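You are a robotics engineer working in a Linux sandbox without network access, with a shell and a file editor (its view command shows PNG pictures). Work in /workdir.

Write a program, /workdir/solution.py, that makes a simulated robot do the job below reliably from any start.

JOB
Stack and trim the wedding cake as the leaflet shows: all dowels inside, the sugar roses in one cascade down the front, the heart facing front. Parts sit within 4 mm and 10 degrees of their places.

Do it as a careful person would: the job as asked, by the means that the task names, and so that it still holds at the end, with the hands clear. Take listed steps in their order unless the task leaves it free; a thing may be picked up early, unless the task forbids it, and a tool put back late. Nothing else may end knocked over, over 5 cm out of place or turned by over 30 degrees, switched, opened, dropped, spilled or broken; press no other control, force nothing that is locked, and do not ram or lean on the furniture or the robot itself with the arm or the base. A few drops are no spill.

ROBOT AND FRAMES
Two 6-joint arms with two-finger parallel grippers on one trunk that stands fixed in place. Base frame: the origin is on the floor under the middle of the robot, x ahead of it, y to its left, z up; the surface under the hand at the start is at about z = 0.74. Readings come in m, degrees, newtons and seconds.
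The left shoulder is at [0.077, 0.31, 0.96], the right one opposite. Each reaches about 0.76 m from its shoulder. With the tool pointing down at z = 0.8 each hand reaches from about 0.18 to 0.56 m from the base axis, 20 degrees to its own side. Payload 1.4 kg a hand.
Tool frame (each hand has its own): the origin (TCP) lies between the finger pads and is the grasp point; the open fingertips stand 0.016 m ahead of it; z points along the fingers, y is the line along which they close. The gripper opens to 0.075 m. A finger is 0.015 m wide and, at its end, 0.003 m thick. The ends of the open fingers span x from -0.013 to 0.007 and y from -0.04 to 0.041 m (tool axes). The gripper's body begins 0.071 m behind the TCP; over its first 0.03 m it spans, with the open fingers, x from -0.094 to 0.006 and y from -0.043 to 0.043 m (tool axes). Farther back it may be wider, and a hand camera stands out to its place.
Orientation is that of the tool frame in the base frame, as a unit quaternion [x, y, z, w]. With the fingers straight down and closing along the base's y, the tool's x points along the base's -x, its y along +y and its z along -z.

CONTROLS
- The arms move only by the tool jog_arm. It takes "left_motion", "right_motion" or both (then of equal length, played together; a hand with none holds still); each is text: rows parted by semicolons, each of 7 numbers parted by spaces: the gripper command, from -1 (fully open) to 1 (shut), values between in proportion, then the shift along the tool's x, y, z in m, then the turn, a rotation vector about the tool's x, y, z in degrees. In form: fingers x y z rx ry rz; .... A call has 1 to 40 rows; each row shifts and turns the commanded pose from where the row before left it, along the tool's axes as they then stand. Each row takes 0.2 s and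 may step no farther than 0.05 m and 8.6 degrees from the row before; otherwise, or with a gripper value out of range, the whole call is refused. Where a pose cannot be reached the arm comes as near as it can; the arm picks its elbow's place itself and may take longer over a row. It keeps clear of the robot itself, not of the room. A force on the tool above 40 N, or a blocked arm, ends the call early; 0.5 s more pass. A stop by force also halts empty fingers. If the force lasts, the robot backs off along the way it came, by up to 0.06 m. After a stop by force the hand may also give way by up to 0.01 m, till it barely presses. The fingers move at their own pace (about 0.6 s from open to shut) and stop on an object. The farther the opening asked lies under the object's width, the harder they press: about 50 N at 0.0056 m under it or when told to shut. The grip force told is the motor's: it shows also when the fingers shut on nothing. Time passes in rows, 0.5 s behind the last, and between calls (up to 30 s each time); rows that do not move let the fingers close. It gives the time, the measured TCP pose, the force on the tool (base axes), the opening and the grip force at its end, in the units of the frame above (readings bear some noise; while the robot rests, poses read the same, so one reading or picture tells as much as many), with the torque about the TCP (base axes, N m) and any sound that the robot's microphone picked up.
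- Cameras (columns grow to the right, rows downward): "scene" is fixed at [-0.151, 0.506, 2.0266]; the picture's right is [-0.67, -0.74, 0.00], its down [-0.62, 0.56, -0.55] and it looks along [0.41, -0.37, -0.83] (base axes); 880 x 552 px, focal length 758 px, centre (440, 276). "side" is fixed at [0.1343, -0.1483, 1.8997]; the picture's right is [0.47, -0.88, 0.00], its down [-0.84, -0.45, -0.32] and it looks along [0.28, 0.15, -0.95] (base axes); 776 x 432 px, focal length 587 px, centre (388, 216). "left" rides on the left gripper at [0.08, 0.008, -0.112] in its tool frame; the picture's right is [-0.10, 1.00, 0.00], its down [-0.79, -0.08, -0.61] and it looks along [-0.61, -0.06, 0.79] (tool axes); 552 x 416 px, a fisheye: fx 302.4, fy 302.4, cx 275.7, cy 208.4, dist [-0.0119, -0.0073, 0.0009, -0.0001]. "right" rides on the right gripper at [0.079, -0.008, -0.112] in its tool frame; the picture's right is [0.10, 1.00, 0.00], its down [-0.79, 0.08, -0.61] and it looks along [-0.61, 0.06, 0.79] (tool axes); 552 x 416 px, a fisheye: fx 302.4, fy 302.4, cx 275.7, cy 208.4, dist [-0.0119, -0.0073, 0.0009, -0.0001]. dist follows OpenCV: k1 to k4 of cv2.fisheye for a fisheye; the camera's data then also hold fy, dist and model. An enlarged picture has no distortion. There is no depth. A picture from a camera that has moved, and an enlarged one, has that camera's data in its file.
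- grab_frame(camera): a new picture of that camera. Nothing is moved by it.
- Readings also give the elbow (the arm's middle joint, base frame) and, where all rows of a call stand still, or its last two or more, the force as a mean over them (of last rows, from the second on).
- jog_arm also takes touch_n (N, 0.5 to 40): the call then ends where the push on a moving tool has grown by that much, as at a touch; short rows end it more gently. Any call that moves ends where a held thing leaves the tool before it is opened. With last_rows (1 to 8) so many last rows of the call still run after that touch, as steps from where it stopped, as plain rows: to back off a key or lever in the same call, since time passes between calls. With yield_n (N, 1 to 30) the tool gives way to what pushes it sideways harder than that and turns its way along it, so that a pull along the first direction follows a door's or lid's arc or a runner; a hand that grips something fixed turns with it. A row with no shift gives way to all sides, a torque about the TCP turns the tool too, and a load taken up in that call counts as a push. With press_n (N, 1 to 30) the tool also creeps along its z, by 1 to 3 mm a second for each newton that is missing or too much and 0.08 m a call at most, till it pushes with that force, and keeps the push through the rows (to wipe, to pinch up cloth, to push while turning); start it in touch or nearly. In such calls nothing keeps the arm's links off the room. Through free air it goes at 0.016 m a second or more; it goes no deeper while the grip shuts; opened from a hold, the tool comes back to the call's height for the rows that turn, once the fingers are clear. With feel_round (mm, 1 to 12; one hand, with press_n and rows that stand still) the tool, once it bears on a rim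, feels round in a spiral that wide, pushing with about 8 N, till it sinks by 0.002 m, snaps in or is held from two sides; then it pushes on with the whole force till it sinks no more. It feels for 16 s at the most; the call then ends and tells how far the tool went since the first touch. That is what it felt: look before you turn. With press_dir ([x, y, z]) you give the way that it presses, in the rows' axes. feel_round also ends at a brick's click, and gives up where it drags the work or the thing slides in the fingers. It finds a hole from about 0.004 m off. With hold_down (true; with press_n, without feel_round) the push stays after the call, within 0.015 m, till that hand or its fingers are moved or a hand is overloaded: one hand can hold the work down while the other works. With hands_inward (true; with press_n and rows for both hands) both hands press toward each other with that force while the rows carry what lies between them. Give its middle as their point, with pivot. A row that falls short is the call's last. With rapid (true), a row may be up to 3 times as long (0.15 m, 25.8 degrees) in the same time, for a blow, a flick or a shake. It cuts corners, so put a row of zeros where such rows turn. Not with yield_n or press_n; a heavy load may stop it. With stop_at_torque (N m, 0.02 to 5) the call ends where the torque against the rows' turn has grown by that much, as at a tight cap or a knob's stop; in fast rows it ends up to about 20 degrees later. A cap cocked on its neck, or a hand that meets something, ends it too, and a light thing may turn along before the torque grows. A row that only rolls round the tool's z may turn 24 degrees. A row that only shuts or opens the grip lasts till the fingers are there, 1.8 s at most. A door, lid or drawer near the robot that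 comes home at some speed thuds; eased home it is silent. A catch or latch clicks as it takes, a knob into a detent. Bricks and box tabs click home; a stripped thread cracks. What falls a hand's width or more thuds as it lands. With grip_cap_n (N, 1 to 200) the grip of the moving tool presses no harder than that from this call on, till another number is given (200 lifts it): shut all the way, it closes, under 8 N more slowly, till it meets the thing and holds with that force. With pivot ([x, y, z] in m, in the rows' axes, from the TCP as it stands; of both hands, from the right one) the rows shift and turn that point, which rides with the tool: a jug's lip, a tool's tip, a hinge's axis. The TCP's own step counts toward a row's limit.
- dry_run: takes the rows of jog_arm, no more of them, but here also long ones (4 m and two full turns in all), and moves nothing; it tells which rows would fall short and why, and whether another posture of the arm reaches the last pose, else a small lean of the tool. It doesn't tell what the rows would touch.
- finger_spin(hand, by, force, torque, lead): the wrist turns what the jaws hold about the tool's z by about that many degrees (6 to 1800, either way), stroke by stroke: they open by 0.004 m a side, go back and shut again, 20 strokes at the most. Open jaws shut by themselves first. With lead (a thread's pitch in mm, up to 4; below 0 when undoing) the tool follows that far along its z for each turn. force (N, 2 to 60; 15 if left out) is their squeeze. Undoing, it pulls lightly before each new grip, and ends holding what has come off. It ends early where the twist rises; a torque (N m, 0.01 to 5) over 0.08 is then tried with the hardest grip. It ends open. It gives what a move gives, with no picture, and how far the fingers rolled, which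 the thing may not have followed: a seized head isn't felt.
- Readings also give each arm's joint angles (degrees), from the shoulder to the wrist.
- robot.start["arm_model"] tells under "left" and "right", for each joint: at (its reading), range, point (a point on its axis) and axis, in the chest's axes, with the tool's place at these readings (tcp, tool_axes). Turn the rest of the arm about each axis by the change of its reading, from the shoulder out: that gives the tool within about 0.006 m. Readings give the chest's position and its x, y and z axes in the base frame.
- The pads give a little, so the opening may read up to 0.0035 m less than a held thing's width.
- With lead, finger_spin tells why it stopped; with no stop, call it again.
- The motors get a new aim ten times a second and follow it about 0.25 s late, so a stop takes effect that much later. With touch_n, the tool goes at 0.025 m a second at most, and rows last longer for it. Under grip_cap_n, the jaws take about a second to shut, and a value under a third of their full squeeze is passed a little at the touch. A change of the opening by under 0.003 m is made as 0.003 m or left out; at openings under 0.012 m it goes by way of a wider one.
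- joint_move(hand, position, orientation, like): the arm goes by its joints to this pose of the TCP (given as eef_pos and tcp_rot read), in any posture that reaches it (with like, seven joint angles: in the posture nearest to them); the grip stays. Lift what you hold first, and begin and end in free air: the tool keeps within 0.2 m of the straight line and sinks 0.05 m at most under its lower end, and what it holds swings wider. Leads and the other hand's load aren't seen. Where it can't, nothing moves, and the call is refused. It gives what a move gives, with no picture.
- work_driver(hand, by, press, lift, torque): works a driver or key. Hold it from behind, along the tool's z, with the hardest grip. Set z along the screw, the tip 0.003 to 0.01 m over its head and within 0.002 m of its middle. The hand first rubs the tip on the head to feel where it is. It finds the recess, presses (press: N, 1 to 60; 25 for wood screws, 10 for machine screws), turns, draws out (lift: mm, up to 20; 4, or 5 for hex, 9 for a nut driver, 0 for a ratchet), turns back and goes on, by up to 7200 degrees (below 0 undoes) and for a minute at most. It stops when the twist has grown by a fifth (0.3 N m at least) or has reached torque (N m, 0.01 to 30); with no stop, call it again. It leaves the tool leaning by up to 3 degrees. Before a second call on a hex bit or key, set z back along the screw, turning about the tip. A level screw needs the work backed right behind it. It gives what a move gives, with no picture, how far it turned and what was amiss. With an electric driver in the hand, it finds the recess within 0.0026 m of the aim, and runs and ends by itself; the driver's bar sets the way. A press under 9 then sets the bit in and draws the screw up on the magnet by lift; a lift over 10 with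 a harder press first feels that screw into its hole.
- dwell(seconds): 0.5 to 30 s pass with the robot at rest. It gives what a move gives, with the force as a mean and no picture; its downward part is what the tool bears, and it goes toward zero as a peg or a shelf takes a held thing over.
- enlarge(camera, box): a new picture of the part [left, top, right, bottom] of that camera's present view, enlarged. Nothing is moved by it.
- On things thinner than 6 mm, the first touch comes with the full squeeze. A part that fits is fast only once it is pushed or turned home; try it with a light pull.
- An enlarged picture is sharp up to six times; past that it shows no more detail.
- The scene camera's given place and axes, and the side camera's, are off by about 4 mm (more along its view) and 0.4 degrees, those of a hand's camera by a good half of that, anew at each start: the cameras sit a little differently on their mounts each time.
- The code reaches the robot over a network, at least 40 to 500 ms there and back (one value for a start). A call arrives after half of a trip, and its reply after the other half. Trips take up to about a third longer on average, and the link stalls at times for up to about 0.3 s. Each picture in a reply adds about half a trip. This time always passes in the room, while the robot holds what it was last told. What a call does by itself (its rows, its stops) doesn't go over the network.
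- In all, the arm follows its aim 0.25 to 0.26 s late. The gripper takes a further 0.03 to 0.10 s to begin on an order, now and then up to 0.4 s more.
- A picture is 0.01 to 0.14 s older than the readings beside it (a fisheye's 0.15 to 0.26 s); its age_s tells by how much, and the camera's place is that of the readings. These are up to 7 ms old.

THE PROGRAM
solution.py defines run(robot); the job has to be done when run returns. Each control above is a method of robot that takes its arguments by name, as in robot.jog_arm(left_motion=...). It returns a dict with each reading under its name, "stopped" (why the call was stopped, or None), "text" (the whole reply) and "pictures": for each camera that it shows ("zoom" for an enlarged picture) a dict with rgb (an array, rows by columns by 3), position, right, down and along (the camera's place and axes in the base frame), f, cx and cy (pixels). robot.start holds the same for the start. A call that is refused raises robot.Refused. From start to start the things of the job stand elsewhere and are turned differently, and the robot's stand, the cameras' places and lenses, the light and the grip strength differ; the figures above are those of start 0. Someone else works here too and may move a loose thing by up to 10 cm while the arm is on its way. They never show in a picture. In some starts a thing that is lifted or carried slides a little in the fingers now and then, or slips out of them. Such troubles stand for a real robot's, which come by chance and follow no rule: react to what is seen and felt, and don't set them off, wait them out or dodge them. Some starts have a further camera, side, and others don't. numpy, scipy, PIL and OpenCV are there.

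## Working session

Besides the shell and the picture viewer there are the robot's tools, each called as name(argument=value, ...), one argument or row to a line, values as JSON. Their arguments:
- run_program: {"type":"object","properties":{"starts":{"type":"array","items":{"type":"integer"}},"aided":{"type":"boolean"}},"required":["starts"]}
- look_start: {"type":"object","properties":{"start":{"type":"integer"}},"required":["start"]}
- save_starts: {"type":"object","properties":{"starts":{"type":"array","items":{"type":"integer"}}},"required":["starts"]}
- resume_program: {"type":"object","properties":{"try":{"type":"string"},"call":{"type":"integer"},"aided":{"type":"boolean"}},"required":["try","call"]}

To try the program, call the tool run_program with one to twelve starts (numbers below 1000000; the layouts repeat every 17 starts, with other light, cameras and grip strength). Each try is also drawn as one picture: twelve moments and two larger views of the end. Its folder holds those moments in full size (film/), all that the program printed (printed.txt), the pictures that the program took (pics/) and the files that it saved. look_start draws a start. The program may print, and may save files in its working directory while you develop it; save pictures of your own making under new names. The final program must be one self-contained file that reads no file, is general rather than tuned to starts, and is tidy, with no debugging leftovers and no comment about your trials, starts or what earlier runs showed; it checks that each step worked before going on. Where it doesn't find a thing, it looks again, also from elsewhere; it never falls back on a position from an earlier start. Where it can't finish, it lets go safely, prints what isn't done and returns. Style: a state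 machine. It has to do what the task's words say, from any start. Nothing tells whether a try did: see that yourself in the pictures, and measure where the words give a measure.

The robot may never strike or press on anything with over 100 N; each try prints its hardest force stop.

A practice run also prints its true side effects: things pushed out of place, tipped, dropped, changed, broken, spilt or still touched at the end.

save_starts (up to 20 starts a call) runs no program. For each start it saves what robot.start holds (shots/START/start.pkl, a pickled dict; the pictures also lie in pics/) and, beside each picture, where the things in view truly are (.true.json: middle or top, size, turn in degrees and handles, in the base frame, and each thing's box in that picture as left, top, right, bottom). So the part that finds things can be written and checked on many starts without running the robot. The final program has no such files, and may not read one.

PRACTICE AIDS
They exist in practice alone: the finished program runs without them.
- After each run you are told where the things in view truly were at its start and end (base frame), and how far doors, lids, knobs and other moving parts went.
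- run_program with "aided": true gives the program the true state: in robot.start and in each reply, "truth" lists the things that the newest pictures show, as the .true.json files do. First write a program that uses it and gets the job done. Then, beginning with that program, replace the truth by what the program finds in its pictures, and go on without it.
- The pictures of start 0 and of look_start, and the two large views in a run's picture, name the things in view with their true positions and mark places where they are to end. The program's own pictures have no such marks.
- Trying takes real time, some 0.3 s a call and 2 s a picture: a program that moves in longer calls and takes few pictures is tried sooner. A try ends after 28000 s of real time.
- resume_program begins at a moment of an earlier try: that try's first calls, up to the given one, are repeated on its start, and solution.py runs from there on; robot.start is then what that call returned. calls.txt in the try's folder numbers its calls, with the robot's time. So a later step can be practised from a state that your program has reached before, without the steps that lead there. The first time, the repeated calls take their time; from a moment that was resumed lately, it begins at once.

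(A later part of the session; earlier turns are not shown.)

```bash
cd /workdir && ls && wc -l src/*.py tools/*.py x/*.py && cat build.sh && cat tools/dev.py && cat x/e2.py
```

```text
build.sh
my
pics
resume.txt
runs
shots
solution.py
src
src_old
start0
tools
x
    76 src/a_geom.py
    78 src/b_view.py
   104 src/c_model.py
   207 src/d_things.py
    90 src/e_fit.py
    64 src/f_find.py
   235 src/g_arm.py
   151 src/h_plan.py
   158 src/i_see.py
   259 src/j_work.py
    22 tools/a1.py
    15 tools/a2.py
    11 tools/a3.py
    12 tools/b1.py
    69 tools/base.py
    25 tools/c1.py
    12 tools/c2.py
    20 tools/c3.py
    21 tools/c4.py
    24 tools/c5.py
    22 tools/c6.py
    92 tools/dev.py
    28 tools/e1.py
    37 tools/e2.py
    37 tools/e3.py
    12 tools/e4.py
    17 tools/e5.py
    37 tools/g0.py
    15 tools/lay.py
    17 tools/mont.py
    18 tools/ov.py
     4 tools/p1.py
    41 tools/pl.py
    11 tools/plot.py
    25 tools/s1.py
    27 tools/s2.py
    16 tools/t1.py
     6 tools/t2.py
    21 tools/t3.py
     6 tools/t4.py
    16 tools/t5.py
    27 tools/t6.py
    78 tools/v1.py
    53 tools/v2.py
    10 tools/zm.py
    17 x/e1.py
    40 x/e2.py
  2383 total
#!/bin/bash
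# build.sh [final] : assemble solution.py
cd /workdir
if [ "$1" = final ]; then cat src/*.py > solution.py; else cat src/*.py $1 tools/dev.py > solution.py; fi
python -c "compile(open('/workdir/solution.py').read(),'s','exec')"
# ---- development logging (not part of the final program)
import os, pickle, time as _time
np.set_printoptions(precision=1, suppress=True, linewidth=220)
_LOG=open('log.txt','w'); _ST={'t':0,'n':0,'pic':0,'robot':None}; _MOVES=[]
def note(*a): print('[%3d %5.0f]'%(_ST['n'],_ST['t']),*a,file=_LOG,flush=True)
class _Robot:
    def __init__(s,r): s._r=r; s.start=r.start; s.Refused=r.Refused
    def __getattr__(s,k):
        f=getattr(s._r,k)
        def g(**kw):
            o=f(**kw); _ST['n']+=1; _ST['t']=o.get('time',_ST['t'])
            if o.get('stopped'): note('STOP',o['stopped'][:110])
            for w in ('thud','click','crack'):
                if w in o.get('text',''): note('SOUND',[l for l in o['text'].split('\n') if w in l])
            if 'truth' in o: _ST['truth']=o['truth']
            if k in('jog_arm','dwell'): _ST['last']=o
            return o
        return g
_fit=fit; _FITS={}
def fit(view,model,guess,spread,reach,*give):
    T,q=_fit(view,model,guess,spread,reach,*give)
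    eye=carry(inverse(T),view.eye); X=model.edges(eye,5*length(eye)/view.f)[0]
    if len(X):
        u=view.project(carry(T,X)); _FITS.setdefault(_ST['n'],[]).append((q,u[view.shows(u)].astype(np.float16)))
    _ST['fit']=(q,(T[:3,3]-guess[:3,3])*1000,turn_of(unit(T[:3,:3].T).T@unit(guess[:3,:3].T))); return T,q
def _wrap(cls,name,fmt,static=False):
    f=getattr(cls,name)
    def g(*a,**k):
        try: r=f(*a,**k)
        except Trouble as e: note(name,'TROUBLE',e,*_F()); raise
        m=fmt(r,*a,**k)
        if m is not None: note(name,*m)
        return r
    setattr(cls,name,staticmethod(g) if static else g)
_F=lambda:('q %.2f'%_ST['fit'][0],_ST['fit'][1],_ST['fit'][2])
_wrap(Watch,'locate',lambda r,s,a,t:(a.name,t.name,*_F(),'at',t.place*1000,'%.1f'%yaw_of(t.pose),'corr',a.shift*1000,turn_of(a.twist)))
_wrap(Watch,'search',lambda r,s,c,v,t,*a:(c.name,t.name,(t.place*1000,round(yaw_of(t.pose))) if r else None,'q %.2f'%_ST.get('fit',[0])[0]))
_wrap(Watch,'register',lambda r,s,a,t,at=None,*k:(a.name,t.name,'wide' if at is None else 'zoom',*_F()))
_wrap(Watch,'see_held',lambda r,a,p,*k,**kw:(p.name,*_F(),'sq %.3f'%p.squash,'off',(inverse(p.offset)[:3,3])*1000,'lean %.1f'%(180-tilt_of(p.offset))),True)
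_wrap(Watch,'see_load',lambda r,s,w,h,p,*k,**kw:(p.name,*_F(),'corr',h.shift*1000,turn_of(h.twist)))
_wrap(Arm,'close',lambda r,a,f:(a.name,'w %.1f'%(a.opening*1000),_ST['last'][a.name+'_finger_force']))
_go=Arm.go
def _g(a,*goals,**k):
    q0=joints_of(a.root,a.reading); r=_go(a,*goals,**k); e=inverse(goals[-1])@a.pose
    _MOVES.append((a.name,_ST['n'],q0,joints_of(a.root,a.as_read(goals[-1])),joints_of(a.root,a.command),joints_of(a.root,a.reading),[p.name for p in a.parts],k.get('free',True),r,a.load,a.root))
    note('  go',a.name,len(goals),goals[-1][:3,3]*1000,np.array(heading_and_lean(goals[-1])),'err',(a.pose[:3,3]-goals[-1][:3,3])*1000,'%.1f'%length(turn_of(e[:3,:3])),'w %.1f'%(a.opening*1000),*(['F',np.array(_ST['last'][a.name+'_force'])] if not k.get('free',True) else [])); return r
Arm.go=_g
import sys,types,glob
_M=types.ModuleType('sol'); sys.modules['sol']=_M
for _c in (View,Solid,Model,Thing,Slot,World,Camera,Arm,Watch,Job,Hold,Plan): _c.__module__='sol'; setattr(_M,_c.__name__,_c)
View.__getstate__=lambda s:{**s.__dict__,'colours':None,'hidden':None}
View.__copy__=lambda s:(lambda v:(v.__dict__.update(s.__dict__),v)[1])(View.__new__(View))
class _P(pickle.Pickler):
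    def persistent_id(s,o): return 'robot' if isinstance(o,_Robot) else None
class _U(pickle.Unpickler):
    def persistent_load(s,i): return _ST['robot']
os.makedirs('ck',exist_ok=True)
def _state(name):
    f=getattr(Job,name)
    def g(job,*a):
        note('=====',name)
        with open('ck/%d.pkl'%_ST['n'],'wb') as o: _P(o).dump((name,job))
        return f(job,*a)
    g.__name__=name; setattr(Job,name,g)
for _n in 'survey choose approach grip set_down carry align enter seat release check press recover finish give_up put_back pick_up'.split():
    if hasattr(Job,_n): _state(_n)
def restore(path):
    name,job=_U(open(path,'rb')).load(); W=World(); _ST['n']=int(os.path.basename(path)[:-4])
    for old,new in zip(job.world.things,W.things):
        for k,v in new.__dict__.items():
            if k not in('carrier','offset','parts','name','pinkness','squash','gripped') or not hasattr(old,k): setattr(old,k,v)
    steps=job.world.leaflet_steps()[-len(job.todo):] if job.todo else []
    for old,new in zip(job.todo,steps): old.__dict__.update(new.__dict__)
    for k,v in Job(_ST['robot0']).__dict__.items():
        if not hasattr(job,k): setattr(job,k,v)
    job.robot=_ST['robot']
    return name,job
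_print=print
def print(*a,**k):
    if 'file' not in k: note('PRINT',*a)
    _print(*a,**k)
_run=run
def run(robot):
    t0=_time.process_time(); R=_ST['robot']=_Robot(robot); _ST['robot0']=types.SimpleNamespace(start=pickle.load(open(glob.glob('/workdir/shots/*/start.pkl')[0],'rb')))
    try:
        if robot.start.get('time',0)>1:
            name,job=restore(open('/workdir/resume.txt').read().strip()); open('offset.txt','w').write(str(_ST['n']))
            if 'experiment' in globals(): experiment(job,R)
            else: job.run(getattr(job,name))
        else: _run(R)
    finally:
        note('cpu %.0f'%(_time.process_time()-t0)); pickle.dump(_FITS,open('fits.pkl','wb')); pickle.dump(_MOVES,open('moves.pkl','wb'))
TARGET={102:(13.7,14.4),103:(13.7,14.0),104:(13.4,13.7),107:(13.1,13.4),105:(14.0,13.1),106:(12.8,14.8)}
def run(robot):
    import os
    n=int(os.getcwd().split('start')[-1].split('/')[0]) if 'start' in os.getcwd() else None
    note('cwd',os.getcwd())
    job=Job(robot); job.prepare(); job.survey(); W=job.world
    key=tuple(np.round(W.large.place[:2]*20).astype(int))+tuple(np.round(W.medium.place[:2]*100).astype(int))
    refs={102:(.388,.21),103:(.319,.457),104:(.36,.12),105:(.3,.215),106:(.323,.122),107:(.38,.254)}
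    n=min(refs,key=lambda k:length(W.medium.place[:2]-refs[k])); note('start',n)
    for part,target in zip((W.medium,W.small),TARGET[n]):
        def close(force,self=None):
            arm=job.arm; cap=5.0
            for i in range(14):
                Arm.close(arm,cap); w0=arm.opening; arm.wait(1.0); note('R',part.name,'cap %.1f w %.1f %.1f f %.1f'%(cap,w0*1000,arm.opening*1000,_ST['last'][arm.name+'_finger_force']))
                if arm.opening*1000<=target+0.05: break
                cap+=1.0 if arm.opening*1000>target+0.5 else 0.5
        for _ in range(2):
            slot=Slot(part.name,None,part.pose); plan=best_move(W,job.arms,[part],slot)
            _,job.arm,job.part,job.slot,job.grasp,job.spin=plan
            if job.approach().__name__=='grip': break
        arm=job.arm; arm.close=close
        try:
            job.grip(); home=arm.pose
            def m(tag): job.watch.see_held(arm,part); note('R',tag,'t %.0f w %.1f sq %.3f z %.1f lean %.1f'%(_ST['t'],arm.opening*1000,part.squash,inverse(part.offset)[2,3]*1000,180-tilt_of(part.offset)))
            m('lift')
            up=within_reach(arm,raised(home,0.15))
            job.move(arm,up,up@pose(axes=turned([0,0,0])),pace=0.035); m('up')
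            job.move(arm,pose(up[:3,3])@upright((-.03,0,0),30*np.sign(arm.root[1])*-1)@pose(-up[:3,3])@up,up,pace=0.035); m('turn')
            arm.wait(15); m('wait')
            job.move(arm,home,pace=0.035); m('down')
            job.set_down(); job.release()
            for k in range(2):
                view=arm.look(); G=pose(part.place,turned(UP*heading_and_lean(arm.pose)[0]))
                T,q=fit(job.watch.screened(arm,view,part),part.model.moved(inverse(G)@part.pose),G,(0.005,)*3+(2,)*3,0.008,0.03); note('R resid %.3f q %.2f'%(length(T[:3,1]),q)); arm.wait(10)
        except Trouble as e:
            note('R',e); arm.open(0.04)
            if part.carrier is arm: part.put(slot.seat)
            arm.load=0
        del arm.close
        job.rest(arm)
```

```bash
cd /workdir && cat src/j_work.py
```

```text
# ----------------------------------------------------------------------------------------------
# The work
# ----------------------------------------------------------------------------------------------
class Job:
    """A state machine: each state is a method that does one step, checks it and returns the next state."""

    def __init__(self, robot):
        self.robot, self.world = robot, World()
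        self.arms = [Arm(robot, "left"), Arm(robot, "right")]
        fixed = [Camera(robot, name) for name in ("scene", "side") if name in robot.start["pictures"]]
        self.watch = Watch(self.world, fixed, self.arms)
        self.todo = self.world.leaflet_steps()
        self.arm = self.part = self.slot = self.grasp = self.spin = None
        self.setbacks = 0

    def run(self, state):
        while state is not None:
            try:
                state = state()
            except (Trouble, self.robot.Refused) as trouble:
                print(f"In step '{state.__name__}': {trouble}.")
                self.setbacks += 1
                state = self.recover if self.setbacks < 4 else self.give_up

    # Moves

    def other(self, arm):
        return self.arms[1 - self.arms.index(arm)]

    def obstacles(self, arm):
        other = self.other(arm)
        return sum((part.placed() for part in other.parts), self.world.obstacles() + other.bulk())

    @staticmethod
    def move(arm, *goals, **options):
        """Returns whether the arm went all the way."""
        stopped = arm.go(*goals, **options) or ""
        for part in arm.parts:
            if arm.opening < 0.5 * part.hold.width:
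                raise Trouble(f"the {part.name} has slipped out of the fingers")
        if "force" in stopped or "block" in stopped:
            raise Trouble(f"the {arm.name} arm has met something")
        return not stopped

    def travel(self, arm, goal, pace=0.035, lowest=0.0):
        for _ in range(3):
            if self.move(arm, *plan_route(arm, goal, self.obstacles(arm), lowest), pace=pace):
                return
        raise Trouble(f"the {arm.name} arm does not get there")

    def near(self, arm, goal):
        self.travel(arm, plan_standoff(arm, goal, self.obstacles(arm)))

    def rest(self, arm, lowest=0.0):
        side = np.sign(arm.root[1])
        goal = hand_pose([0.27, 0.44 * side, 1.04], -25 * side, 15)
        if length(goal[:3, 3] - arm.pose[:3, 3]) > 0.02:
            self.travel(arm, goal, lowest=lowest)

    def tool_over(self, height):
        """The tool pose that holds the part so high over its seat."""
        return raised(self.slot.pose @ upright((0, 0, 0), self.spin), height) @ inverse(self.part.offset)

    def steer(self, height, **options):
        """Brings the part's foot so high over the slot's mouth; a small turn is not worth the play that it stirs up."""
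        goal = self.tool_over(self.slot.depth + height)
        if length(turn_of(goal[:3, :3].T @ self.arm.pose[:3, :3])) < 2.2:
            goal = pose(carry(goal @ self.part.offset, -self.part.rise * UP) - self.part.foot) @ self.arm.pose
        self.move(self.arm, goal, **options)

    def miss(self):
        """Looks how far the part's foot is from the slot's mouth. A tier hides that from the hand that holds it."""
        arm, part, slot = self.arm, self.part, self.slot
        if part.weight:
            self.watch.see_held(arm, part)
            self.watch.see_load(self.other(arm), arm, part, slot.host)
        else:
            view = self.watch.register(arm, slot.host, part.foot + 0.25 * part.height * UP, max(0.7 * part.height, 0.05))
            self.watch.see_held(arm, part, view, slot.host)
        miss = part.foot - carry(slot.pose, (slot.depth - part.rise) * UP)
        note('miss', miss * 1000, 'tilt %.1f yaw %.1f' % (tilt_of(part.pose), wrap(yaw_of(part.pose) - yaw_of(slot.pose) - self.spin)))
        return miss

    # States

    def prepare(self):
        for arm in self.arms:
            arm.calibrate()
        world = self.world
        self.watch.survey([world.large, world.medium, world.small, world.rack, world.block, world.heart])
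        return self.survey

    def survey(self):
        world = self.world
        for arm in self.arms:
            self.rest(arm, 1.02)
        loose = [thing for thing in (world.medium, world.small, world.rack, world.block, world.heart) if thing.carrier is None]
        missing = self.watch.survey([thing for thing in (world.large, *loose) if thing.offset is None or (self.setbacks and thing is not world.large)])
        note('missing', [m.name for m in missing])
        if missing:
            raise Trouble("not found: " + ", ".join(thing.name for thing in missing))
        if world.leaflet.offset is None:
            self.watch.place_leaflet()
        note('leaflet', world.leaflet.place * 1000, [r.name for r in world.roses])
        return self.choose

    def choose(self):
        if not self.todo:
            return self.finish
        world, slot = self.world, self.todo[0]
        plan = best_move(world, self.arms, world.spare(slot.kind), slot)
        if plan.cost > 3 and "dowel" not in slot.kind:
            alike = [later for later in self.todo[1:] if (later.kind, later.host) == (slot.kind, slot.host)]
            stops = [alike] if slot.is_hole else free_spots(world, plan.part)
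            plan = plan_detour(world, self.arms, plan.part, slot, stops, min(plan.cost - 1.5, 20)) or plan
        cost, self.arm, self.part, self.slot, self.grasp, self.spin = plan
        note('plan', self.slot.kind, self.slot is slot, self.arm.name, '%.1f' % cost, np.array(heading_and_lean(self.part.pose @ self.grasp)), self.spin)
        if np.isinf(cost):
            raise Trouble(f"no arm reaches the {slot}")
        return self.approach

    def approach(self):
        arm, part = self.arm, self.part
        self.rest(self.other(arm))
        expected = part.pose
        self.near(arm, raised(part.pose @ self.grasp, part.height - part.rise - part.hold.height + 0.045))
        self.watch.locate(arm, part.base)
        moved = length(part.place - expected[:3, 3]) > 0.025 or abs(wrap(yaw_of(part.pose) - yaw_of(expected))) > 12
        return self.choose if moved or part.name != self.slot.kind else self.grip

    def grip(self):
        arm, part = self.arm, self.part
        goal = part.pose @ self.grasp
        arm.open(part.hold.opening)
        self.travel(arm, raised(goal, 0.025), 0.02)
        self.watch.register(arm, part.base)
        for tries, height in enumerate((0.007, 0, 0, 0, 0, 0, 0)):
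            self.move(arm, raised(goal, height), pace=0.01)
            self.watch.register(arm, part.base)
            miss = (inverse(goal) @ arm.pose)[:3, 3]
            note('grasp miss', miss * 1000)
            if np.all(abs(miss) < np.array([0.002, 0.0013, 0.002]) + 0.0002 * tries):
                break
        else:
            raise Trouble(f"the fingers do not get around the {part.name}")
        arm.close(part.hold.force)
        if part.weight:
            arm.wait(2)
        if arm.opening < 0.7 * part.hold.width:
            raise Trouble(f"the fingers have missed the {part.name}")
        part.gripped = inverse(arm.pose) @ part.pose
        part.gripped[1, 3] -= (part.gripped @ self.grasp)[1, 3]
        part.put(part.gripped, arm)
        arm.load, part.squash = part.weight, arm.opening / 0.017 if part.weight else 1.0
        self.move(arm, raised(arm.pose, 0.012 if self.slot.host is None else 0.03), pace=0.01, free=False)
        self.watch.see_held(arm, part)
        return self.set_down if self.slot.host is None else self.carry

    def set_down(self):
        arm = self.arm
        if length(self.slot.pose[:3, 3] - self.part.place) > 0.03:
            self.travel(arm, self.tool_over(0.02))
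        else:
            turn = heading_and_lean(self.tool_over(0))[0] - heading_and_lean(arm.pose)[0]
            self.move(arm, *[self.part.pose @ upright((0, 0, 0), share * turn) @ inverse(self.part.offset) for share in (1 / 3, 2 / 3)],
                      self.tool_over(0.012))
        arm.load = 0.0
        self.move(arm, self.tool_over(-0.002), pace=0.005, free=False)
        return self.release

    def carry(self):
        arm, part, slot = self.arm, self.part, self.slot
        self.near(arm, self.tool_over(slot.depth + 0.025))
        self.watch.see_held(arm, part)
        if part.weight:
            watcher = self.other(arm)
            watcher.open(WIDE_OPEN)
            self.travel(watcher, plan_watch(self.world, watcher, slot, arm, self.tool_over(slot.depth))[0])
            self.watch.locate(watcher, slot.host.base)
            self.watch.see_load(watcher, arm, part, slot.host, anew=True)
        else:
            self.watch.locate(arm, slot.host.base)
        self.travel(arm, self.tool_over(slot.depth + 0.012), 0.015)
        if not part.weight:
            self.watch.register(arm, slot.host.base)
        self.miss()
        return self.align

    def align(self):
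        for tries in range(10):
            self.steer(0.004, pace=0.006)
            miss = self.miss()
            if length(miss[:2]) < (0.0008 if self.slot.is_hole else 0.0012) + 0.00015 * tries and miss[2] < 0.007:
                return self.enter
        raise Trouble(f"the {self.part.name} does not come to rest over its place")

    def enter(self):
        way_in = min(0.008, self.slot.depth - self.slot.let_go)
        self.steer(-way_in, pace=0.004, free=False)
        miss = self.miss()
        if miss[2] < -0.4 * way_in and length(miss[:2]) < 0.0015 + 0.2 * way_in:
            return self.release if self.part.weight else self.seat
        self.steer(0.008, pace=0.006, free=False)
        self.miss()
        return self.align

    def seat(self):
        self.steer(self.slot.let_go - self.slot.depth, pace=0.005, free=False)
        self.miss()
        return self.release

    def release(self):
        arm, part, slot = self.arm, self.part, self.slot
        if part.weight and slot.host is not None:
            arm.open(arm.opening + 0.0005)
        arm.open(max(part.hold.width + 0.009, 0.03) if slot.is_hole else part.hold.opening)
        part.put(slot.seat, slot.host)
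        arm.load, part.squash = 0.0, 1.0
        self.move(arm, plan_retreat(arm, self.obstacles(arm)), pace=0.015)
        return self.check

    def check(self):
        arm, part, slot = self.arm, self.part, self.slot
        if slot.host is None:
            self.watch.locate(arm, part)
            return self.choose
        self.watch.height_in(self.other(arm) if part.weight else arm, part, slot)
        if slot is self.todo[0]:
            self.todo.pop(0)
            self.setbacks = 0
        return self.choose

    def recover(self):
        arm, part = self.arm, self.part
        if arm is None:
            return self.survey
        if part.carrier is arm and arm.opening > 0.5 * part.hold.width:
            self.move(arm, raised(arm.pose, 0.03), pace=0.01, free=False)
            return self.set_down if self.slot.host is None else self.carry
        if part.carrier is arm:
            for camera in self.watch.fixed + self.arms: camera.look()
            for camera in self.watch.fixed: camera.look(part.place * [1, 1, 0] + 0.77 * UP, 0.15)
            note('LOST', part.name, part.place * 1000)
            return self.give_up
        arm.open(max(arm.opening, part.hold.opening))
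        self.move(arm, plan_retreat(arm, self.obstacles(arm)), pace=0.015)
        return self.survey

    def give_up(self):
        print("Not done: " + ", ".join(map(str, self.todo)) + ".")

    def finish(self):
        for arm in self.arms:
            self.rest(arm)


def run(robot):
    job = Job(robot)
    job.run(job.prepare)
```

```bash
cd /workdir && cat src/a_geom.py src/b_view.py src/c_model.py src/d_things.py
```

```text
import copy
import itertools
from collections import namedtuple

import cv2
import numpy as np
from numpy.linalg import inv as inverse
from scipy.spatial import ConvexHull
from scipy.spatial.transform import Rotation

# ----------------------------------------------------------------------------------------------
# Geometry (metres and degrees; a pose is a 4 x 4 matrix)
# ----------------------------------------------------------------------------------------------
MM = 0.001
UP = np.array([0.0, 0.0, 1.0])


def pose(position=(0, 0, 0), axes=None):
    matrix = np.eye(4)
    matrix[:3, 3] = position
    if axes is not None:
        matrix[:3, :3] = axes
    return matrix


def turned(vector):
    """The rotation matrix of a rotation vector in degrees."""
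    return cv2.Rodrigues(np.radians(np.asarray(vector, float)))[0]


def turn_of(axes):
    """The rotation vector in degrees of a rotation matrix."""
    return np.degrees(Rotation.from_matrix(axes).as_rotvec())


def upright(position, yaw=0.0):
    return pose(position, turned(UP * yaw))


def raised(matrix, height):
    return pose(height * UP) @ matrix


def squashed(factor):
    """Scales along y."""
    return np.diag([1, factor, 1, 1.0])


def carry(matrix, points):
    return np.asarray(points, float) @ matrix[:3, :3].T + matrix[:3, 3]


def yaw_of(matrix):
    return np.degrees(np.arctan2(matrix[1, 0] - matrix[0, 1], matrix[0, 0] + matrix[1, 1]))


def tilt_of(matrix):
    return np.degrees(np.arccos(np.clip(matrix[2, 2], -1, 1)))


def wrap(angle, period=360):
    return (angle + period / 2) % period - period / 2


def polar(radius, angle, z=0.0):
    angle = np.radians(angle)
    return np.stack(np.broadcast_arrays(radius * np.cos(angle), radius * np.sin(angle), z), -1)


def length(vector):
    return np.linalg.norm(vector, axis=-1)


def unit(vector):
    return vector / np.maximum(length(vector), 1e-12)[..., None]

# ----------------------------------------------------------------------------------------------
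# Pictures
# ----------------------------------------------------------------------------------------------
def ramp(value, low, high):
    return np.clip((value - low) / (high - low), 0, 1)


class View:
    """A picture together with the camera that took it."""

    def __init__(self, picture):
        self.colours = cv2.GaussianBlur(np.asarray(picture["rgb"], np.float32), (0, 0), 0.8)
        self.size = np.array(self.colours.shape[1::-1])
        self.eye = np.array(picture["position"], float)
        u, _, v = np.linalg.svd(np.array([picture["right"], picture["down"], picture["along"]], float))
        self.axes = u @ v
        self.f = picture["f"]
        self.centre = np.array([picture["cx"], picture["cy"]]) - 0.5
        self.fisheye = picture["dist"] if picture.get("model") == "fisheye" else None
        self.hidden = np.zeros(self.colours.shape[:2], np.uint8)

    def move(self, matrix):
        self.eye, self.axes = carry(matrix, self.eye), self.axes @ matrix[:3, :3].T

    def project(self, points):
        """Pixels of points given in the base frame."""
        local = (points - self.eye) @ self.axes.T
        if self.fisheye is None:
            return self.centre + self.f * local[..., :2] / np.maximum(local[..., 2:], 1e-3)
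        aside = np.maximum(length(local[..., :2]), 1e-9)
        angle = np.arctan2(aside, local[..., 2])
        bent = angle * np.polyval([*self.fisheye[::-1], 1], np.minimum(angle, 1.4) ** 2)
        return self.centre + self.f * local[..., :2] * (bent / aside)[..., None]

    def behind(self, models, margin=0.002):
        """This view with the parts masked that the models cover."""
        masked = copy.copy(self)
        masked.hidden = self.hidden.copy()
        for solid in (solid for model in models for solid in model.solids):
            depth = (solid.middle - self.eye) @ self.axes[2]
            if depth > 0.02:
                rim = along_loop(solid.outline(self.eye), 0.004)[0]
                corners = [np.clip(self.project(rim), -8000, 8000).round().astype(np.int32)]
                cv2.fillPoly(masked.hidden, corners, 1)
                cv2.polylines(masked.hidden, corners, True, 1, int(2 * margin * self.f / depth) + 1)
        return masked

    def shows(self, pixels):
        inside = np.all((pixels > 2) & (pixels < self.size - 3), -1)
        if self.fisheye is not None:
            inside &= length(pixels - self.centre) < 1.03 * self.f
        return inside & (self.sample(self.hidden, pixels)[..., 0] == 0)

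    @staticmethod
    def sample(image, pixels):
        grid = pixels.astype(np.float32).reshape(pixels.shape[0], -1, 2)
        values = cv2.remap(image, grid, None, cv2.INTER_LINEAR, borderMode=cv2.BORDER_REPLICATE)
        return values.reshape(*pixels.shape[:-1], -1)

    def tones(self, pixels):
        """Brightness, redness and yellowness at the pixels, on a log scale."""
        red, green, blue = np.moveaxis(np.log(self.sample(self.colours, pixels) + 20), -1, 0)
        return (red + green + blue) / 3, red - green, (red + green) / 2 - blue

    def likeness(self, colour, points):
        """How well the picture has the named colour at the points, from 0 to 1."""
        bright, red, yellow = self.tones(self.project(points))
        if colour == "cream":
            return ramp(bright, 4.55, 4.8) * ramp(yellow, 0.0, 0.12) * ramp(red + yellow / 2, 0.46, 0.34)
        if colour == "wood":
            return ramp(red + yellow, 0.08, 0.35) * ramp(bright, 5.45, 5.2)
        if colour == "gold":
            return ramp(yellow, 0.0, 0.2) * ramp(bright, 5.45, 5.2)
        if colour == "pink":
            return ramp(red + yellow, 0.0, 0.3)
        return ramp(red + yellow, 0.0, -0.15)


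# ----------------------------------------------------------------------------------------------
# Shapes: convex solids, and lines drawn on them
# ----------------------------------------------------------------------------------------------
class Solid:
    """The convex hull of some points. Its outline counts as an edge with the given weight."""

    def __init__(self, points, weight=1.0, planes=None):
        self.points, self.weight = np.asarray(points, float).reshape(-1, 3), weight
        self.planes = np.unique(ConvexHull(self.points).equations.round(6), axis=0) if planes is None else planes
        self.middle = (self.points.min(0) + self.points.max(0)) / 2
        self.radius = length(self.points - self.middle).max()

    def moved(self, matrix, weight):
        return Solid(carry(matrix, self.points), self.weight * weight, self.planes @ inverse(matrix))

    def entry(self, eye, rays):
        """How far along each unit ray the solid begins; infinite where the ray misses it."""
        distance = np.full(len(rays), np.inf)
        offset = self.middle - eye
        near = offset @ offset - (rays @ offset) ** 2 < self.radius ** 2
        if near.any():
            rate = rays[near] @ self.planes[:, :3].T
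            rate[rate == 0] = 1e-12
            cross = -(self.planes[:, :3] @ eye + self.planes[:, 3]) / rate
            enters = np.where(rate < 0, cross, -np.inf).max(1)
            leaves = np.where(rate > 0, cross, np.inf).min(1)
            distance[near] = np.where((enters < leaves) & (enters > 0), enters, np.inf)
        return distance

    def outline(self, eye):
        """The corners of the silhouette as it is seen from the eye."""
        along = unit(self.middle - eye)
        across = unit(np.cross(along, [0.31, 0.53, 0.79]))
        local = (self.points - eye) @ np.array([across, np.cross(along, across), along]).T
        flat = 1000 * local[:, :2] / np.maximum(local[:, 2:], 1e-4)
        return self.points[cv2.convexHull(flat.astype(np.float32), returnPoints=False)[:, 0]]


def lathe(profile, at=(0, 0, 0), sides=24):
    """The points of a round body; the profile lists (radius, height) in millimetres."""
    angles = np.arange(sides) * 360 / sides
    grown = MM / np.cos(np.pi / sides) ** 0.7
    return np.concatenate([polar(radius * grown, angles, z * MM) for radius, z in profile]) + at


def boxed(profile):
    """The points of a body with corners; the profile lists (depth, width, height) in millimetres."""
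    return MM * np.array([[sx * depth / 2, sy * width / 2, z] for depth, width, z in profile
                          for sx, sy in ((-1, -1), (-1, 1), (1, 1), (1, -1))])


def along_loop(corners, spacing, least=12):
    """Evenly spaced points on a closed line, and the line's direction at them."""
    closed = np.vstack([corners, corners[:1]])
    way = np.concatenate([[0], np.cumsum(length(np.diff(closed, axis=0)))])
    count = max(least, int(way[-1] / spacing))
    steps = (np.arange(count) + 0.5) * way[-1] / count
    piece = np.searchsorted(way, steps) - 1
    direction = unit(closed[piece + 1] - closed[piece])
    return closed[piece] + direction * (steps - way[piece])[:, None], direction


class Model:
    """Solids, and closed lines drawn on them (the rims of holes, the edges of faces)."""

    def __init__(self, solids=(), lines=()):
        self.solids, self.lines = list(solids), list(lines)

    def __add__(self, other):
        return Model(self.solids + other.solids, self.lines + other.lines)

    def moved(self, matrix, weight=1.0):
        return Model([solid.moved(matrix, weight) for solid in self.solids],
                     [(carry(matrix, line), own * weight) for line, own in self.lines])

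    def bulk(self):
        """The radius of a ball around its first solid that holds it all."""
        return max(length(solid.points - self.solids[0].middle).max() for solid in self.solids)

    def clearance(self, points, far=0.1):
        """The distance of each point from the solids, rather too small than too great, and at most far."""
        distance = np.full(points.shape[:-1], far)
        for solid in self.solids:
            around = length(points - solid.middle) - solid.radius
            near = around < distance
            if near.any():
                faces = (points[near] @ solid.planes[:, :3].T + solid.planes[:, 3]).max(1)
                distance[near] = np.minimum(distance[near], np.maximum(faces, around[near]))
        return distance

    def edges(self, eye, spacing):
        """Points on the edges that the eye sees, the edges' direction there, and their weights."""
        loops = [(solid.outline(eye), solid.weight, index) for index, solid in enumerate(self.solids) if solid.weight]
        loops += [(line, weight, -1) for line, weight in self.lines if weight]
        pieces = [along_loop(line, spacing) for line, _, _ in loops]
        points, directions = (np.concatenate(column) for column in zip(*pieces))
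        weights, owners = np.repeat([loop[1:] for loop in loops], [len(piece[0]) for piece in pieces], axis=0).T
        rays, distance = unit(points - eye), length(points - eye)
        seen = np.ones(len(points), bool)
        for index, solid in enumerate(self.solids):
            seen &= (owners == index) | (solid.entry(eye, rays) > distance - 0.0006)
        return points[seen], directions[seen], weights[seen]


# ----------------------------------------------------------------------------------------------
# The things of the job (sizes in millimetres)
# ----------------------------------------------------------------------------------------------
TABLE = 0.74

# How a part is held: the TCP's height over its origin and distance short of its axis; the headings (from its
# own yaw) and the lean of the hand that suit it; the opening to approach with; the opening and force of the grip.
Hold = namedtuple("Hold", "height short headings lean opening width force")
ANY_HEADING = np.arange(-180, 180, 10)


class Thing:
    """A shape and its believed place: an offset from its carrier (a thing or a hand), or from the base frame."""

    def __init__(self, name, model, rise=0.0, colour=None, footprint=None, period=360, holes=()):
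        self.name, self.model = name, model
        self.rise = rise * MM          # height of its origin above its foot
        self.colour = colour
        self.footprint = footprint     # lower and upper rim of its main body
        self.period = period           # the turn after which it looks the same
        self.holes = list(holes)
        self.sure = 0.68               # the share of its edges that a picture must confirm
        self.hold, self.weight = None, 0.0
        self.gripped, self.squash = None, 1.0
        self.carrier, self.offset, self.parts = None, None, []

    @property
    def pose(self):
        return self.offset if self.carrier is None else self.carrier.pose @ self.offset

    @property
    def place(self):
        return self.pose[:3, 3]

    def put(self, offset, carrier=None):
        if self.carrier is not None:
            self.carrier.parts.remove(self)
        if carrier is not None:
            carrier.parts.append(self)
        self.carrier, self.offset = carrier, offset
        return self

    @property
    def base(self):
        """The thing on the table that carries it."""
        return self.carrier.base if isinstance(self.carrier, Thing) else self

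    @property
    def foot(self):
        return carry(self.pose, -self.rise * UP)

    @property
    def height(self):
        return max(solid.points[:, 2].max() for solid in self.model.solids) + self.rise

    def whole(self, weight=1.0):
        """Its model together with everything that it carries, whose edges get the given weight."""
        return sum((part.whole().moved(part.offset, weight) for part in self.parts), self.model)

    def placed(self):
        return self.whole().moved(self.pose)


def rims(holes, diameter, weight):
    return [(lathe([(diameter / 2, 0)], hole), weight) for hole in holes]


def make_tier(name, radius, height, peg, dowel_holes=(), rose_holes=()):
    """The origin is the middle of the top face; at yaw 0 the tier stands as the leaflet shows it."""
    rounded = [(radius - 2.8 + 2.8 * np.cos(a), 2.8 * np.sin(a) - 2.8) for a in np.radians([0, 45, 90])]
    solids = [Solid(lathe([(radius, 10 - height), *rounded], sides=48)),
              Solid(lathe([(radius + 0.3, -height), (radius + 0.3, 10 - height)], sides=48), 0.3),
              Solid(boxed([(12, 12, 0), (12, 12, peg - 3), (8, 8, peg)]))]
    creases = [(boxed([(12, 12, 0), (12, 12, peg - 3)])[[corner, corner + 4]], 0.4) for corner in range(4)]
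    footprint = lathe([(radius, 15 - height)]), lathe([(radius, 0)])
    holes = [*dowel_holes, *rose_holes]
    tier = Thing(name, Model(solids, creases + rims(dowel_holes, 13, 2) + rims(rose_holes, 6.5, 2)), height, "cream",
                 footprint, 360 if holes else 90, holes)
    tier.peg, tier.dowel_holes, tier.rose_holes = peg * MM, list(dowel_holes), list(rose_holes)
    tier.weight = 1.65e-5 * radius ** 2 * height
    tier.hold = Hold(20 * MM, 0, (-135, -45, 45, 135), 30, 0.034, 0.014, 4.7 + 0.7 * tier.weight)
    return tier


def make_large_tier():
    tier = make_tier("large tier", 100, 80, 30, polar(46 * MM, [-45, 45, -135, 135]), polar(88 * MM, [124, 154, 184]))
    tier.model += Model([Solid(lathe([(118, -80), (118, -81)], sides=48), 0.5), Solid(lathe([(90, -81), (90, -110)]), 0)])
    tier.rise = 110 * MM
    return tier


def make_dowel(name, size):
    """The origin is the lower tip."""
    dowel = Thing(name, Model([Solid(lathe([(4.5, 0), (6, 2.1), (6, size - 2.1), (4.5, size)]))]), period=10)
    dowel.stem = size * MM
    dowel.hold = Hold((size - 8) * MM, 0, ANY_HEADING, 35, 0.032, 0.011, 25)
    return dowel


def make_rose():
    """The origin is the tip of the stem."""
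    rose = Thing("rose", Model([Solid(lathe([(1.75, 0), (2.75, 1.5), (2.75, 30)], sides=16)),
                                Solid(lathe([(11, 28), (13.5, 37), (7, 42)]), 0.3)]), period=10)
    rose.stem, rose.pinkness = 28 * MM, 0.0
    rose.hold = Hold(45 * MM, 6 * MM, ANY_HEADING, 40, 0.044, 0.029, 10)
    return rose


def make_holder(name, depth, width, diameter, sunk, slots):
    """A wooden block whose origin is the middle of its top face; slots lists (x, y, part)."""
    body = boxed([(depth, width, -28), (depth, width, 0)])
    holes = [MM * np.array([x, y, 0.0]) for x, y, _ in slots]
    holder = Thing(name, Model([Solid(body)], [(body[4:], 0.5)] + rims(holes, diameter, 0.7)), 28, "wood", (body[:4], body[4:]))
    for hole, (_, _, part) in zip(holes, slots):
        part.put(pose(hole - sunk * MM * UP), holder)
    return holder


def make_heart():
    """The origin is the middle of its foot; at yaw 0 it faces front."""
    foot = boxed([(22, 22, 0), (22, 22, 30)])
    bead = lathe([(2.6 * np.cos(a), 2.6 * np.sin(a)) for a in np.radians([-70, -35, 0, 35, 70])], sides=8)
    bends = MM * np.array([(0, 0, 31.6), (0, 24.3, 55), (0, 27.6, 66), (0, 21.8, 74.4), (0, 13, 77.8), (0, 4, 73.9), (0, 0, 66.3)])
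    wire = [Solid(np.vstack([bead + a * [1, side, 1], bead + b * [1, side, 1]]), 0.4)
            for side in (-1, 1) for a, b in zip(bends, bends[1:])]
    heart = Thing("heart", Model([Solid(foot), *wire], [(foot[4:], 0.5)]), 0, "gold", (foot[:4] + 0.004 * UP, foot[4:] - 0.004 * UP), 180)
    heart.sure = 0.53
    heart.hold = Hold(29 * MM, 4 * MM, (-90, 90), 40, 0.044, 0.021, 15)
    return heart


def make_leaflet():
    """The origin is the middle of its lower front edge."""
    sheet = MM * np.array([(x + thick, y, z) for x, z in ((0, 0), (152, 261)) for y in (-212.5, 212.5) for thick in (0, 2)])
    return Thing("leaflet", Model([Solid(sheet), Solid(np.vstack([sheet * [1, 0.97, 0.97] + [0.003, 0, 0], sheet * [1.2, 0.97, 0]]), 0)]))


class Slot:
    """A place for a part of some kind: its seat on the host that takes it, and how far it slides to get there."""

    def __init__(self, kind, host, seat, depth=0.0, let_go=0.0, is_hole=False):
        self.kind, self.host, self.seat, self.depth, self.is_hole = kind, host, seat, depth, is_hole
        self.let_go = let_go    # the height over the seat at which the fingers open

    def __str__(self):
        return f"{self.kind} on the {self.host.name}"

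    @property
    def pose(self):
        return self.seat if self.host is None else self.host.pose @ self.seat


def hole_for(kind, part, tier, hole, guided):
    return Slot(kind, tier, pose(hole - part.stem * UP), part.stem, part.stem - guided, True)


def peg_for(part, tier):
    """The grip narrows a soft tier's socket, so that it takes only the peg's tip till the fingers ease."""
    return Slot(part.name, tier, pose(part.rise * UP), tier.peg, tier.peg - 0.003 if part.weight else 0.001)


class World:
    """Everything that is on the table."""

    def __init__(self):
        self.large = make_large_tier()
        self.medium = make_tier("medium tier", 70, 62, 30, polar(29 * MM, [0, -120, 120]), polar(58 * MM, [186, 230]))
        self.small = make_tier("small tier", 42.5, 56, 24)
        self.long_dowels = [make_dowel("long dowel", 76) for _ in range(4)]
        self.short_dowels = [make_dowel("short dowel", 58) for _ in range(3)]
        self.roses = [make_rose() for _ in range(5)]
        self.rack = make_holder("dowel rack", 90, 200, 13.6, 20,
                                [(25, y, dowel) for y, dowel in zip((-75, -25, 25, 75), self.long_dowels)]
                                + [(-25, y, dowel) for y, dowel in zip((-50, 0, 50), self.short_dowels)])
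        self.block = make_holder("flower block", 95, 170, 7.6, 16,
                                 [(*at, rose) for at, rose in zip(((27, -60), (27, 0), (27, 60), (-27, -30), (-27, 30)), self.roses)])
        self.heart, self.leaflet = make_heart(), make_leaflet()
        self.things = [self.large, self.leaflet, self.medium, self.small, self.rack, self.block, self.heart,
                       *self.long_dowels, *self.short_dowels, *self.roses]

    def leaflet_steps(self):
        """The slots in the order in which the leaflet fills them."""
        large, medium = self.large, self.medium
        roses = [(tier, hole) for tier in (large, medium) for hole in tier.rose_holes]
        return [*(hole_for("long dowel", self.long_dowels[0], large, hole, 0.03) for hole in large.dowel_holes),
                peg_for(medium, large),
                *(hole_for("short dowel", self.short_dowels[0], medium, hole, 0.026) for hole in medium.dowel_holes),
                peg_for(self.small, medium),
                *(hole_for(colour + " rose", self.roses[0], tier, hole, 0.018)
                  for colour, (tier, hole) in zip(("blue", "pink", "blue", "pink", "blue"), roses)),
                peg_for(self.heart, self.small)]

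    def spare(self, kind):
        """The parts of a kind that are not yet on the cake."""
        return [thing for thing in self.things if thing.name == kind and thing.base is not self.large]

    def standing(self, but=None):
        """The things that are known to stand on the table itself."""
        return [thing for thing in self.things if thing.carrier is None and thing.offset is not None and thing is not but]

    def obstacles(self, but=None):
        def shape(thing):
            parts = (shape(part) for part in thing.parts if part is not but)
            return sum(parts, thing.model.moved(thing.pose))
        return sum((shape(thing) for thing in self.standing(but)), Model())
```

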